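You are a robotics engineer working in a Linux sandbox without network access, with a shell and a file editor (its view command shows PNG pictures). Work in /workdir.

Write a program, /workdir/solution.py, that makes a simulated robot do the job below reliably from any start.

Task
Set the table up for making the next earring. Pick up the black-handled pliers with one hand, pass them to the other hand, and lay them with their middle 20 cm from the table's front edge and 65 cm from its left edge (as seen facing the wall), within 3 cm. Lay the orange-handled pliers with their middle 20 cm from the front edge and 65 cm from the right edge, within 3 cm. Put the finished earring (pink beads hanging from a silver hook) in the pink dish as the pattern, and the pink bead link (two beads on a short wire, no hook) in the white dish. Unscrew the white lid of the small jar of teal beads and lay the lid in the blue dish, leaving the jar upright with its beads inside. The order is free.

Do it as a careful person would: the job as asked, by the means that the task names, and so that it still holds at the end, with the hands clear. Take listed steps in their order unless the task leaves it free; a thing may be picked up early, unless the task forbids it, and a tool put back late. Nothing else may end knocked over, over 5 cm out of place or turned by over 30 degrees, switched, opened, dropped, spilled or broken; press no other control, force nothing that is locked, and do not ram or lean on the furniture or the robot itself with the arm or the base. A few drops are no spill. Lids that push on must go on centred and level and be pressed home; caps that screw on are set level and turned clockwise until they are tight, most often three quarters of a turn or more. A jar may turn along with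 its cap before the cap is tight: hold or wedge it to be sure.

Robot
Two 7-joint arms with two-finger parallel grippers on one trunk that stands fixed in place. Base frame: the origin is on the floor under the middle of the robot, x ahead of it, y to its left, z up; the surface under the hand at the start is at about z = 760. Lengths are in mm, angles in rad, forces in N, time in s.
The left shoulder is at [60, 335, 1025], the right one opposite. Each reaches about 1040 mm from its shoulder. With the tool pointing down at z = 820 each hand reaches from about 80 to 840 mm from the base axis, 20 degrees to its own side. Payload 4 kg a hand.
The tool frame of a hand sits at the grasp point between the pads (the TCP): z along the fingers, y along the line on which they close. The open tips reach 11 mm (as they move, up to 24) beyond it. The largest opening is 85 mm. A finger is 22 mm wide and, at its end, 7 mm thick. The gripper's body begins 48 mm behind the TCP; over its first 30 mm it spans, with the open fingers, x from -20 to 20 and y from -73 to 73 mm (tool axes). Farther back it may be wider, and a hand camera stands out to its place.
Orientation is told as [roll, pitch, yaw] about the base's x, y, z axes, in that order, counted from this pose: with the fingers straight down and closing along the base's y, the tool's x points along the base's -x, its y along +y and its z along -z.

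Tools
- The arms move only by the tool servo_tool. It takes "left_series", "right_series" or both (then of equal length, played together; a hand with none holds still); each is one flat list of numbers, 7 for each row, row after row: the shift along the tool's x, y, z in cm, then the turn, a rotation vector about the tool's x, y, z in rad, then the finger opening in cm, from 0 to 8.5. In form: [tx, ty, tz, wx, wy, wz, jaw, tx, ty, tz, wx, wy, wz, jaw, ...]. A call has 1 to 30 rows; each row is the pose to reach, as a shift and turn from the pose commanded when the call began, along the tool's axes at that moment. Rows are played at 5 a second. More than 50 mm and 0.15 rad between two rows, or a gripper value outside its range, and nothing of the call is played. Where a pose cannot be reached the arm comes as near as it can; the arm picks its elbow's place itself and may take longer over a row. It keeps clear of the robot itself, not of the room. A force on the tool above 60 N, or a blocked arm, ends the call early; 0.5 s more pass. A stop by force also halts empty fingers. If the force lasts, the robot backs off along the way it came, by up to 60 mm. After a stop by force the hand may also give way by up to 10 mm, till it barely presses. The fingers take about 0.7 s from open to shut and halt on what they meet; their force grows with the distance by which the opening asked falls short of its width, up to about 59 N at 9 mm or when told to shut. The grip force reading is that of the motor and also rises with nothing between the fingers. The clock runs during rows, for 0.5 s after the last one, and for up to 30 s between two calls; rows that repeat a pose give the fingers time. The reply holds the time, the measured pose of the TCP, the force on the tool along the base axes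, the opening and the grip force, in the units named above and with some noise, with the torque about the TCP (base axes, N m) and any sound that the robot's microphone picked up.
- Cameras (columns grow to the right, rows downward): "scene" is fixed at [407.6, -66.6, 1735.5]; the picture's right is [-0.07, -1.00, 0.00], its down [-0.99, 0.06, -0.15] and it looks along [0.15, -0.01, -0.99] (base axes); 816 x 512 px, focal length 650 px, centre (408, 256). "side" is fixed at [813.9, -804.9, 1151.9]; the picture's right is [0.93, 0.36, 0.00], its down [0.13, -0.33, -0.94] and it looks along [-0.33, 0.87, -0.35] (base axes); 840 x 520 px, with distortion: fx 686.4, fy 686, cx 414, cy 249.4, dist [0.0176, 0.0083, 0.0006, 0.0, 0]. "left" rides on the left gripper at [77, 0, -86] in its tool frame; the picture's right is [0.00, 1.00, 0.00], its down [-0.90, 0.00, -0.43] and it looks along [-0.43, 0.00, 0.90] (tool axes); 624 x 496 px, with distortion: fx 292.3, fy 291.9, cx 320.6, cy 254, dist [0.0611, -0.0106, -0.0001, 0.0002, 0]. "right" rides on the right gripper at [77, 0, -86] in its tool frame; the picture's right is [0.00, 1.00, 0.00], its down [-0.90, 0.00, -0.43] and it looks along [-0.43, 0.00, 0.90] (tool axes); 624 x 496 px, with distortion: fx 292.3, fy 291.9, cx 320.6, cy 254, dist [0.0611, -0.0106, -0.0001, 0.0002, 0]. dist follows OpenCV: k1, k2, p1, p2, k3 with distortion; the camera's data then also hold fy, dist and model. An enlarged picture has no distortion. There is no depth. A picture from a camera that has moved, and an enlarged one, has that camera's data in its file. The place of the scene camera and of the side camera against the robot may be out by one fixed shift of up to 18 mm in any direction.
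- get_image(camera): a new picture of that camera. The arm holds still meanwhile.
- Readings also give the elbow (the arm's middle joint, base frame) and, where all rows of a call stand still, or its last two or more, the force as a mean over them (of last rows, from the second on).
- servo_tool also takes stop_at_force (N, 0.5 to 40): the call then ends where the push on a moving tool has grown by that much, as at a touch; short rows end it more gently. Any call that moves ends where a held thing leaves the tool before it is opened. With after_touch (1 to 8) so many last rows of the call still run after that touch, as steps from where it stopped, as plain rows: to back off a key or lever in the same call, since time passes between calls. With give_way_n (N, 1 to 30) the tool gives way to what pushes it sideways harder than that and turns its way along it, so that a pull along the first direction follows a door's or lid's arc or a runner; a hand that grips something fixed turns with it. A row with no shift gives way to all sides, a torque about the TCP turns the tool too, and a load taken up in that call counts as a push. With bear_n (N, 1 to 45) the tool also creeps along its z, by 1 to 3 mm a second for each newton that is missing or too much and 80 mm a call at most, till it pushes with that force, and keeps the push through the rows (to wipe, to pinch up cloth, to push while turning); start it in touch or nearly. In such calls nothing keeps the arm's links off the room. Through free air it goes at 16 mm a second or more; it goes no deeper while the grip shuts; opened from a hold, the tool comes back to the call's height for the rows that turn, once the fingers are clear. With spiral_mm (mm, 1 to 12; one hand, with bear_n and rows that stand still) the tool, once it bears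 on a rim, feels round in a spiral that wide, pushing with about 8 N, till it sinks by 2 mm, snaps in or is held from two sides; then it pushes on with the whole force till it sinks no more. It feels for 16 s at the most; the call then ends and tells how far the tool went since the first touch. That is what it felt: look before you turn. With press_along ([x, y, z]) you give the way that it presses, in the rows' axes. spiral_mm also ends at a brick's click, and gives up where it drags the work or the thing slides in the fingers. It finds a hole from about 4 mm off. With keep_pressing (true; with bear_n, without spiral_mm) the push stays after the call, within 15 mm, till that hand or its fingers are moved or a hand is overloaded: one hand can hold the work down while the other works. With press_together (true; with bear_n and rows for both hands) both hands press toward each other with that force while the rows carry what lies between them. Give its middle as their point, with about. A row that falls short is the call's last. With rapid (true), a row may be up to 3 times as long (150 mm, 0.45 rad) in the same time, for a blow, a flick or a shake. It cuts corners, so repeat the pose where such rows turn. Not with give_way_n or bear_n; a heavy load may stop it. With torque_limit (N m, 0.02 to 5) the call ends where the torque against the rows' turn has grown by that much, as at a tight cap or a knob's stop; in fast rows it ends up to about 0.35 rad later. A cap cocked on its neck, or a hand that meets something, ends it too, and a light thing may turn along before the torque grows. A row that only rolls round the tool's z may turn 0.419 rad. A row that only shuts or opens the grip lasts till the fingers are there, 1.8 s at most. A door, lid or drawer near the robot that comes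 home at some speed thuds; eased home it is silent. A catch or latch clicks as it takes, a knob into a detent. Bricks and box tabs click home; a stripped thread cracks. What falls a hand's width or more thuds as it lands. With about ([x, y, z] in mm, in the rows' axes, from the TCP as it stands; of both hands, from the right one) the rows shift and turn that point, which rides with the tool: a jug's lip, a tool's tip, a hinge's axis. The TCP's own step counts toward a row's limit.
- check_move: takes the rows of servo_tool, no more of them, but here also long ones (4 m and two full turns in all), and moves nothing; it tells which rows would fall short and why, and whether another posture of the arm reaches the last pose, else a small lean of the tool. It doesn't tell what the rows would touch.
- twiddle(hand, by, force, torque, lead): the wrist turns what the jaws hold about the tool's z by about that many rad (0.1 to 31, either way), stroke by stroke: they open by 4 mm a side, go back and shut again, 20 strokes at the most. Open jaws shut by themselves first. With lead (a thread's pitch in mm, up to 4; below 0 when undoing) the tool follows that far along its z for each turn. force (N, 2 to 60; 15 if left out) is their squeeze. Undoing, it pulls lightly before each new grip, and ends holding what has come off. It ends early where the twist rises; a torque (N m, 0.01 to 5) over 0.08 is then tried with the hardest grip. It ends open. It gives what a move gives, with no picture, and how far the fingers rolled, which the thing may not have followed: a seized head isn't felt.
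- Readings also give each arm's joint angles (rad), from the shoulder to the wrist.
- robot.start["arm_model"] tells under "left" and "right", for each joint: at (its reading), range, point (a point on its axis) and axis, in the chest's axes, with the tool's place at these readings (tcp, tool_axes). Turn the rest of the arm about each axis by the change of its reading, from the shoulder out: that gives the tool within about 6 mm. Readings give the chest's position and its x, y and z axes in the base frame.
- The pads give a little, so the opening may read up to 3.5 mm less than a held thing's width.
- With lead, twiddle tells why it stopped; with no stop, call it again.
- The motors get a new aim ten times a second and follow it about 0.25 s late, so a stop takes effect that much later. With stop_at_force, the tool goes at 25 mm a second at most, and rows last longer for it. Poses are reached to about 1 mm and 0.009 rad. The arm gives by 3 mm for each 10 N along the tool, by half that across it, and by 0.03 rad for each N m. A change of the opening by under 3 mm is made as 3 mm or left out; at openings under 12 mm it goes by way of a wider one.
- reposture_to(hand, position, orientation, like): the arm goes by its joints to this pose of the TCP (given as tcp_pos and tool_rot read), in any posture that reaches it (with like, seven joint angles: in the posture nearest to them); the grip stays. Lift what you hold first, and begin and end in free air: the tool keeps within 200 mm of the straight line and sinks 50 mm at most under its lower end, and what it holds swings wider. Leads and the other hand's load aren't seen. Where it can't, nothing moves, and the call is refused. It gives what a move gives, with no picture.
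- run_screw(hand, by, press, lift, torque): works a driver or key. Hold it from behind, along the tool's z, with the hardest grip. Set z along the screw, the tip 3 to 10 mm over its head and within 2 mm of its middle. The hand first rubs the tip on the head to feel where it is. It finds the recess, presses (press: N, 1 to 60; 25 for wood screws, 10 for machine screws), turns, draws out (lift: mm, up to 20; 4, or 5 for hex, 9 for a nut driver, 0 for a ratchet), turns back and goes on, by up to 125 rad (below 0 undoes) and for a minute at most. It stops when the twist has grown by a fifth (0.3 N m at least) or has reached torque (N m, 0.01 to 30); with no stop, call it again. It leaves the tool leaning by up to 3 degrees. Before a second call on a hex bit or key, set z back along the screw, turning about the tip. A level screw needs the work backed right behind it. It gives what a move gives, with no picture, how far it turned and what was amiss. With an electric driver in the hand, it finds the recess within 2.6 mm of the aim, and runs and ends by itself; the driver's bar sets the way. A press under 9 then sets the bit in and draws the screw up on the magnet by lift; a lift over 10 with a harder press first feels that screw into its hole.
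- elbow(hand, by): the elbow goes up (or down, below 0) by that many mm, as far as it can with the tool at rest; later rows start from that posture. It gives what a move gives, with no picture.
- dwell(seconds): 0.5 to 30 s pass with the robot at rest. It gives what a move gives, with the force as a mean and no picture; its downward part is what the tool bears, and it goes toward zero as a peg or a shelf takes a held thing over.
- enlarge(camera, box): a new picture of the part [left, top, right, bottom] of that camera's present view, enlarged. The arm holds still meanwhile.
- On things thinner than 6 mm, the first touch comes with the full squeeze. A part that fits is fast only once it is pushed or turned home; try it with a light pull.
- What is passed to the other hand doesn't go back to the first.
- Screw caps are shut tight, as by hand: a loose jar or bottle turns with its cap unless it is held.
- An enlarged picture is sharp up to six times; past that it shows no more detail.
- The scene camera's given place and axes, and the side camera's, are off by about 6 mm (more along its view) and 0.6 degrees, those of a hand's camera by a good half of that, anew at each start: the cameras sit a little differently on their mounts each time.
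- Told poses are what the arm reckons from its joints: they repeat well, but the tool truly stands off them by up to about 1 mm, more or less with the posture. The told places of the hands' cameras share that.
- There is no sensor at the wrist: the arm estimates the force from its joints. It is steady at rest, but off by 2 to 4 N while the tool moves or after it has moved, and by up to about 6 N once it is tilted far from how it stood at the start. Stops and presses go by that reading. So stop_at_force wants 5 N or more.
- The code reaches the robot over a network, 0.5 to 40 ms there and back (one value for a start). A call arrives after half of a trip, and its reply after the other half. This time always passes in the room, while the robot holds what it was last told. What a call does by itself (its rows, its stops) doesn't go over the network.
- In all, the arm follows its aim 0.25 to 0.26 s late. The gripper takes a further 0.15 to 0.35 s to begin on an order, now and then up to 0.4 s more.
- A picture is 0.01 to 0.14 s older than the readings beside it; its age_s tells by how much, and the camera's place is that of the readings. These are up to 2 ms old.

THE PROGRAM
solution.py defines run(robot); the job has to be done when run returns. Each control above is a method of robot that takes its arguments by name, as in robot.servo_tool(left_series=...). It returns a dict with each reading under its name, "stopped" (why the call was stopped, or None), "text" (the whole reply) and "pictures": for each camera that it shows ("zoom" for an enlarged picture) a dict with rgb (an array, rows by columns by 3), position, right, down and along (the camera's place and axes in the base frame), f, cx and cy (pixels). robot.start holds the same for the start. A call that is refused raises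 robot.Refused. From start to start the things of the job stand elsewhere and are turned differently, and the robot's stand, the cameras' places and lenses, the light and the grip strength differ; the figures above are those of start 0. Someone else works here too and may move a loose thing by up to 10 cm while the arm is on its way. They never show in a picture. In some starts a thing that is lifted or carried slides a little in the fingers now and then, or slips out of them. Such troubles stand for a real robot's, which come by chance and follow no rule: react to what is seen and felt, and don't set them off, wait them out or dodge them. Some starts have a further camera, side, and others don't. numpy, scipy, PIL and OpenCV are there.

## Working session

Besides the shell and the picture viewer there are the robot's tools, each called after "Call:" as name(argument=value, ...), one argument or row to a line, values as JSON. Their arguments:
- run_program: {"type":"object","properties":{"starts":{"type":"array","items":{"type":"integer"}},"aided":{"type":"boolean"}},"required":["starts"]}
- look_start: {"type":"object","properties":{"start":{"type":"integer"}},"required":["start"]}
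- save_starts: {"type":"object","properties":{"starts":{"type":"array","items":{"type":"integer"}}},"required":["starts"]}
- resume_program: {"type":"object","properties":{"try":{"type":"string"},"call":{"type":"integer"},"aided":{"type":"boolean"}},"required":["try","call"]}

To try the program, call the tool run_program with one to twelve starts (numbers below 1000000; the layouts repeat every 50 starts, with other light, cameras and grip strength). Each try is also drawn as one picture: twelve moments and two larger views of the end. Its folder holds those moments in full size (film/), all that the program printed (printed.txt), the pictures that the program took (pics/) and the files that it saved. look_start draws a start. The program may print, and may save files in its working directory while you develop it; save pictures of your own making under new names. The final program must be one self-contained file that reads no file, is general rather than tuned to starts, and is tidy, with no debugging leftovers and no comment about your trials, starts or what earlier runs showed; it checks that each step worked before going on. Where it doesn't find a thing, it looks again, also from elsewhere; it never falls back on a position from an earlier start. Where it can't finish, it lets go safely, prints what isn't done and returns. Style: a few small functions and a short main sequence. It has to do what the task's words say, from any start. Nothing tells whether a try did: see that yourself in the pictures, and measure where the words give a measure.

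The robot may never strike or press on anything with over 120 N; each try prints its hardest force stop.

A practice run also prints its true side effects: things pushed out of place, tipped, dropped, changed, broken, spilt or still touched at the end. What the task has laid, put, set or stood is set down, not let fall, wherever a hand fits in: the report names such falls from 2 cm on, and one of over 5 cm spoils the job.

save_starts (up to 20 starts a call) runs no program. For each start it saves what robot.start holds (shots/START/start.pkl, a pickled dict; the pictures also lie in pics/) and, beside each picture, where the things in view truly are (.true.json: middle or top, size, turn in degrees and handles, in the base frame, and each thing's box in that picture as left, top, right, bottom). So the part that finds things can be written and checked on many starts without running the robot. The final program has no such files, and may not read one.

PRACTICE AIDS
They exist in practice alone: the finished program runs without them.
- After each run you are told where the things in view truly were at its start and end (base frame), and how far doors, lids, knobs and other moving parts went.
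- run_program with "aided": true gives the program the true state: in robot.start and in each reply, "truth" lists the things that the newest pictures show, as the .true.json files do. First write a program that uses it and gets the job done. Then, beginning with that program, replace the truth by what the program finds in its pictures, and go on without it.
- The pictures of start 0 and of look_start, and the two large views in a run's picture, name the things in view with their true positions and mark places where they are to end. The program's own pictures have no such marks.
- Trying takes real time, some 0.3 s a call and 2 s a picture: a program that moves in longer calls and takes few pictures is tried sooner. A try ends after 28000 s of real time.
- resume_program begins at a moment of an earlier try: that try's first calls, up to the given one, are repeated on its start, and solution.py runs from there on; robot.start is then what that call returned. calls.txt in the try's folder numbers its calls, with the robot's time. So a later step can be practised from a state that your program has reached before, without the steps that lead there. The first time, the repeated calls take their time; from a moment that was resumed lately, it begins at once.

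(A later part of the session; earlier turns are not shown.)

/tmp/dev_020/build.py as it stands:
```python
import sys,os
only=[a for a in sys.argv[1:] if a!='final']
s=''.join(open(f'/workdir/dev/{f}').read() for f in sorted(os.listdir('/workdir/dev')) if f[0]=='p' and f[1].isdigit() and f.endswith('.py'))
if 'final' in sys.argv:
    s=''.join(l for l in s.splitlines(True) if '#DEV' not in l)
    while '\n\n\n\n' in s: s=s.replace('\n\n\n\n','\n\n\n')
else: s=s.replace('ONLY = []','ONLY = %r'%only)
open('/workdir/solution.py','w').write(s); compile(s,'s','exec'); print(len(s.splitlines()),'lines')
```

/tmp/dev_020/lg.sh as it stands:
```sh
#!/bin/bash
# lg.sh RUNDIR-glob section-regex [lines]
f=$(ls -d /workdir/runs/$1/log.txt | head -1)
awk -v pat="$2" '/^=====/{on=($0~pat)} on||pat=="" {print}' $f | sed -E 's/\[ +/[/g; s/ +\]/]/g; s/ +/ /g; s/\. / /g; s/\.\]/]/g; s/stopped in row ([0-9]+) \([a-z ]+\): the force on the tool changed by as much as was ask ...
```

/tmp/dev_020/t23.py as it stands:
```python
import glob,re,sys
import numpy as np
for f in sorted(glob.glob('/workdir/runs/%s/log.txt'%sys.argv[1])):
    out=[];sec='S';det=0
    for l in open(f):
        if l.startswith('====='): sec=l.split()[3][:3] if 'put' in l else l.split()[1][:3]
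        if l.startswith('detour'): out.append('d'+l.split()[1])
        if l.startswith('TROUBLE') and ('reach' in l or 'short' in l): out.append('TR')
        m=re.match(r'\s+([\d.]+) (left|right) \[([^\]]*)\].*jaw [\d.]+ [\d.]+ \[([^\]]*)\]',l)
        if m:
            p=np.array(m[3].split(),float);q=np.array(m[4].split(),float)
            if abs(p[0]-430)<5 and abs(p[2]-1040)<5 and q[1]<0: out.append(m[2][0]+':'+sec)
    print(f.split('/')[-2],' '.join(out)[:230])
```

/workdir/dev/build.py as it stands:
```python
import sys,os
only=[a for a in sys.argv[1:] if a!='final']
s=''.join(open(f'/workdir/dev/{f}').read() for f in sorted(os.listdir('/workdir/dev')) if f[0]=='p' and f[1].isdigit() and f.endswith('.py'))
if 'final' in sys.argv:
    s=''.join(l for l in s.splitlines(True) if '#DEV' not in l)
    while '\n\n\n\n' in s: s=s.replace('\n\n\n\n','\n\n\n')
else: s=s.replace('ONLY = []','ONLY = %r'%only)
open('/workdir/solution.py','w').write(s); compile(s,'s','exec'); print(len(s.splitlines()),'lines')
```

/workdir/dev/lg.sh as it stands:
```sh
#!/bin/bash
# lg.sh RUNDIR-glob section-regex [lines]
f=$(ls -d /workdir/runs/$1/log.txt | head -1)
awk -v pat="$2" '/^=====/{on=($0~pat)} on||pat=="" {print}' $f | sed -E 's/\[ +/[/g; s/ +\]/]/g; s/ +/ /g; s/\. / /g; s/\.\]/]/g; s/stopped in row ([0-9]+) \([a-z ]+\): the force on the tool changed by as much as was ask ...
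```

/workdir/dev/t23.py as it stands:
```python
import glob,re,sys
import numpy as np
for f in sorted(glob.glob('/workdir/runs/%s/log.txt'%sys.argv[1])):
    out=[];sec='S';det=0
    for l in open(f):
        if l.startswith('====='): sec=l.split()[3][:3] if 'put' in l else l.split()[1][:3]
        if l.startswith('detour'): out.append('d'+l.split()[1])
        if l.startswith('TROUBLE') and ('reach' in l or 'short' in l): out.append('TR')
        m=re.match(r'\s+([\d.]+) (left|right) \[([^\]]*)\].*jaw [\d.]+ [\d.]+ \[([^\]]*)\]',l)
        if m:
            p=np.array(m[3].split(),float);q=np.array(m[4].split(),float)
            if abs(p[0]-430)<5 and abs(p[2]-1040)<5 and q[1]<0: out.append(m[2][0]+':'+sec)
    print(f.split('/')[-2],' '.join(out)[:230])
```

```bash
cd /workdir/dev; python t23.py "021*"; grep -h unwound ../runs/021*/log.txt | cut -c1-200; grep -h -E "TROUBLE|lid in dish" ../runs/021*/log.txt; W=170 ./lg.sh 021_start120 unscrew | head -40
```

```text
021_start1126 
021_start120 
021_start262 
021_start528 d1 d2
lid in dish [(array([-0.3, -0.3]), np.float32(0.7115809))]
lid in dish [(array([-0.7,  0.8]), np.float32(0.73395705))]
lid in dish [(array([-1.3,  0.2]), np.float32(0.705819))]
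lid in dish [(array([-0.4,  1.1]), np.float32(0.7153293))]
lid in dish [(array([-0.8, -0.1]), np.float32(0.6956537))]
lid in dish [(array([-1.3, -0.5]), np.float32(0.7280133))]
lid in dish [(array([1.8, 1.8]), np.float32(0.70233727))]
lid in dish [(array([2.2, 2.2]), np.float32(0.7199347))]
===== unscrew the lid and lay it in the blue dish
 33.0 right [451.1 -66.3 870.3] [1.8 0.2 0.3] [34 20 -0] F [1.4 -1.1 0.1] T [-0.07 0.17 -0.12] jaw 85.1 0.0 [1.04 0.56 -0.95] 
pic 10
glance right [516 -20] [('blue dish', [516.6, -13.4], 0.58)]
spot blue dish [([516.6, -13.4], 0, 0.58)]
 36.4 right [483.4 -296.5 869.3] [0.1 -0.4 -0.7] [92 43 0] F [1.5 1.7 3.9] T [-0.76 -0.08 -0.1] jaw 85.1 0.1 [1 1.37 0.9] 
pic 11
glance right [477 -152] [('white dish', [396.2, -147.1], 0.68), ('pink dish', [555.1, -226.6], 0.57), ('blue dish', [517.3, -17.0], 0.43)]
spot jar [([479.5, -142.6], 0, 0.51)]
plan 0.47 right [-5.5 0 2] [0 0.95 46 66] [479.5 -142.6] 120
 38.9 right [554.2 -271 870] [0.1 0.9 0] [120 43 -0] F [0 -1.2 5.7] T [-0.47 -0.54 -0.25] jaw 85.1 0.1 [0.94 1.77 1.45] 
pic 12
glance right [479 -143] [('white dish', [398.1, -146.4], 0.66), ('pink dish', [556.2, -226.2], 0.63), ('blue dish', [518.9, -16.5], 0.6)]
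spot jar [([481.0, -141.9], 0, 0.54)]
plan 0.44 right [-5.5 0 2] [0 0.95 46 66] [481 -141.9] 120
 41.5 right [490.1 -156.3 868.6] [0.8 -0 0.1] [120 54 0] F [0.5 -0.5 4.2] T [-0.43 -0.57 -0.22] jaw 66.3 0.1 [0.86 1.53 1.24] 
 46.1 right [488.6 -156.6 783] [-0.7 -0.3 -0.5] [120 54 0] F [1.1 0 6.1] T [-0.62 -0.55 -0.11] jaw 66.3 0.1 [0.95 1.49 1.34] 
 48.3 right [488.7 -156.6 783.2] [0.1 0 0.2] [120 54 0] F [0.9 0 6.1] T [-0.62 -0.55 -0.13] jaw 46.0 66.3 [0.95 1.49 1.34] 
 52.7 left [422.1 -41 916.3] [-0.5 -0.1 -2.7] [-60 34 0] F [0.7 -3.1 -0.4] T [0.49 0.11 0.1] jaw 85.1 0.1 [0.68 0.15 -0.3] 
pic 13
lid [(array([-3.8, 1.8]), np.float32(0.6113226))]
 54.3 left [476.9 -134 870.7] [-0.2 0.8 -0.5] [-89 34 -0] F [0 -3.4 -0.6] T [0.54 0.09 0.04] jaw 57.2 0.1 [0.76 0.57 0.34] 
 56.8 left [476.7 -134.7 836.2] [-0.4 0.1 0] [-89 34 -0] F [0.7 -1.8 -0.4] T [0.32 0.11 0.05] jaw 57.2 0.0 [0.79 0.5 0.33] 
 59.0 left [477.5 -134.5 836.8] [0.8 0.2 0.6] [-89 34 0] F [1.7 0.3 -0.4] T [0.04 -0.08 0.21] jaw 44.5 65.2 [0.8 0.49 0.32] 
 61.4 left [472.9 -136.6 837.3] [-0.3 0.4 0.5] [-31 34 -0] F [1.8 -2.2 -0.8] T [0.17 -0.21 0.02] jaw 44.5 65.3 [0.37 0.08 -0.79] 
 63.3 left [473 -136.7 839.6] [0.1 -0.1 -11.7] [-32 34 0] F [-1.3 -1.6 -1.5] T [0.36 -0.28 0.3] jaw 44.5 65.2 [0.37 0.1 -0.78] TOUCH 7 
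 64.8 left [472.6 -137.4 839.7] [-0.4 -0.7 0.1] [-32 34 0] F [0.6 0.6 -0.5] T [-0.01 0.06 -0.13] jaw 56.8 0.0 [0.36 0.1 -0.78] 
 67.5 left [477.3 -134.5 836.7] [0.2 0.3 0.5] [-88 35 -0] F [-2 -1.2 1.1] T [0.41 -0.19 0.13] jaw 56.8 0.1 [0.8 0.49 0.31] 
 69.7 left [477.6 -134.6 835.7] [0.3 -0.1 -1] [-88 34 -0] F [1.1 -0.4 2.2] T [0.52 -0.1 0.13] jaw 44.5 65.2 [0.8 0.49 0.31] 
 72.0 left [473.2 -137.4 836.4] [-0.1 -0.3 0.7] [-31 35 0] F [0.8 0.3 1.2] T [0.21 0 -0.05] jaw 44.5 66.3 [0.36 0.09 -0.79] 
 73.9 left [473.5 -137.5 840.4] [0.3 -0.1 -10] [-31 34 0] F [-0.5 -0.9 -1.6] T [0.36 -0.21 0.04] jaw 44.5 65.8 [0.36 0.11 -0.79] TOUCH 7 
 75.5 left [473.5 -137.7 839] [0 -0.2 -1.4] [-31 34 0] F [1.1 -0.2 -0.5] T [0.15 0.08 -0.09] jaw 56.8 0.1 [0.36 0.1 -0.79] 
 78.0 left [476.8 -135.4 838.5] [-0.3 -0.6 1.9] [-89 35 -0] F [-0.5 -4 0] T [0.66 -0.14 0.02] jaw 56.8 0.1 [0.81 0.5 0.32] 
 80.2 left [477 -134.4 837.8] [0.2 1 -0.7] [-89 35 0] F [1.6 -0.8 0.3] T [0.34 -0.11 0.16] jaw 44.8 66.7 [0.81 0.49 0.32] 
 82.5 left [472.6 -136.9 838] [-0.1 -0 0.2] [-32 35 0] F [1.3 -0.3 2.6] T [0.49 -0.23 -0.06] jaw 44.8 65.5 [0.39 0.09 -0.82] 
 84.7 left [472.4 -136.2 841.8] [-0.2 0.7 -10.2] [-32 34 1] F [1.8 1.1 0.8] T [0.39 -0.05 -0.16] jaw 44.8 65.7 [0.39 0.11 -0.81] TOUCH 8 
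 86.2 left [472.5 -137.6 842] [0.1 -1.4 0.2] [-31 34 -0] F [0.7 -0.6 0.4] T [0.19 0.13 -0.13] jaw 57.2 0.1 [0.39 0.12 -0.8] 
 88.8 left [477.4 -134.4 836.5] [0.3 0.4 -0.5] [-89 35 0] F [1.5 -2.6 -0.3] T [0.5 0.29 -0.05] jaw 57.2 0.2 [0.83 0.49 0.3] 
 90.5 left [477.1 -133.9 836.6] [-0.3 0.5 0.1] [-89 35 0] F [0.1 -2.3 0.5] T [0.65 -0.15 -0.01] jaw 44.5 65.1 [0.83 0.49 0.3] 
 92.8 left [472.6 -136.4 837.1] [-0.2 -0 0.5] [-32 34 1] F [-0.3 0.1 0.6] T [0.62 -0.26 0.03] jaw 44.5 66.2 [0.42 0.1 -0.84] 
```

```bash
cd /workdir/dev; W=200 ./lg.sh 021_start528 unscrew | grep -B8 -A12 "detour 1" | head -50; python build.py
```

```text
 143.6 left [257.2 68.1 870.4] [-0.4 0.5 0.4] [63 20 -0] F [-0.7 -0.6 -1] T [0.11 -0.03 0.11] jaw 85.2 0.2 [0.99 1.53 3.01] 
pic 15
glance left [294 140] [('blue dish', [291.7, 139.4], 0.57)]
spot blue dish [([291.7, 139.4], 0, 0.57)]
pic 16
lid in dish [(array([1.8, 1.8]), np.float32(0.70233727))]
check left left hand would fall short: row 6, 7, 8, 9, 10, 11, 12, 13, 14 (row 6: joint 6, 7 at its end (1 is at the shoulder); short by 9.0 mm and 0.0 rad; another posture of the arm reaches the last
check left left hand would fall short: row 2, 3, 4, 5, 6, 7, 8, 9, 10, 13, 14, 15, 16 (row 2: joint 6, 7 at its end (1 is at the shoulder); short by 25.0 mm and 0.262 rad; another posture of the arm r
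detour 1
 145.4 left [257.6 67.8 959.4] [0.4 -0.3 -0.6] [64 20 -0] F [-0.3 0.1 -0.2] T [-0.01 -0.11 -0.04] jaw 85.2 0.0 [0.89 1.77 3.06] 
check left left hand would fall short: row 16 (row 16: joint 3, 5 at its end (1 is at the shoulder); short by 5.0 mm and 0.942 rad; another posture of the arm reaches the last pose)
check left left hand would fall short: row 5, 6, 7, 8, 9, 10, 11, 12, 13, 14 (row 5: joint 6, 7 at its end (1 is at the shoulder); short by 18.0 mm and 0.0 rad; another posture of the arm reaches the 
check left left hand would fall short: row 1, 2, 3, 4, 5, 6, 7, 8, 9, 10, 13, 14, 15, 16 (row 1: joint 6, 7 at its end (1 is at the shoulder); short by 8.0 mm and 0.087 rad; another posture of the arm
detour 2
 146.3 left [257.6 67.8 959.7] [0 0 -0.3] [64 20 -0] F [-1.8 1.1 -0.1] T [-0.12 -0.36 -0.11] jaw 85.2 0.0 [0.89 1.78 3.06] 
 151.2 left [346 122.1 944.9] [0.4 -0.3 0.7] [-165 -1 -14] F [-0.6 -1.5 -2.2] T [0.08 -0.26 -0.08] jaw 85.2 0.1 [0.59 1.36 1.56] 
 156.3 left [484.4 226.1 970.9] [-0.6 0.3 -0.6] [-32 5 4] F [-2.8 -0.9 -0.2] T [0.19 -0.59 0.09] jaw 85.2 0.1 [0.26 1.01 0.07] 
 158.2 left [520.7 269.3 990.3] [0.7 -0.7 0.3] [-0 12 0] F [1.8 -0.2 -0.7] T [-0.05 0.33 -0.03] jaw 85.2 0.1 [0.19 0.94 -0.3] 
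 161.8 left [430.2 571 1039.3] [0.2 1 -0.7] [68 25 0] F [1.8 -0.9 0.6] T [0.21 0.08 0.24] jaw 85.2 0.1 [0.4 0.91 -1.03] 
pic 17
stock {'pink dish': [704.0, -380.0], 'white dish': [647.0, -26.0], 'blue dish': [300.0, 142.0], 'black pliers': [773.0, 64.0], 'orange pliers': [551.0, 52.0]}
1426 lines
```

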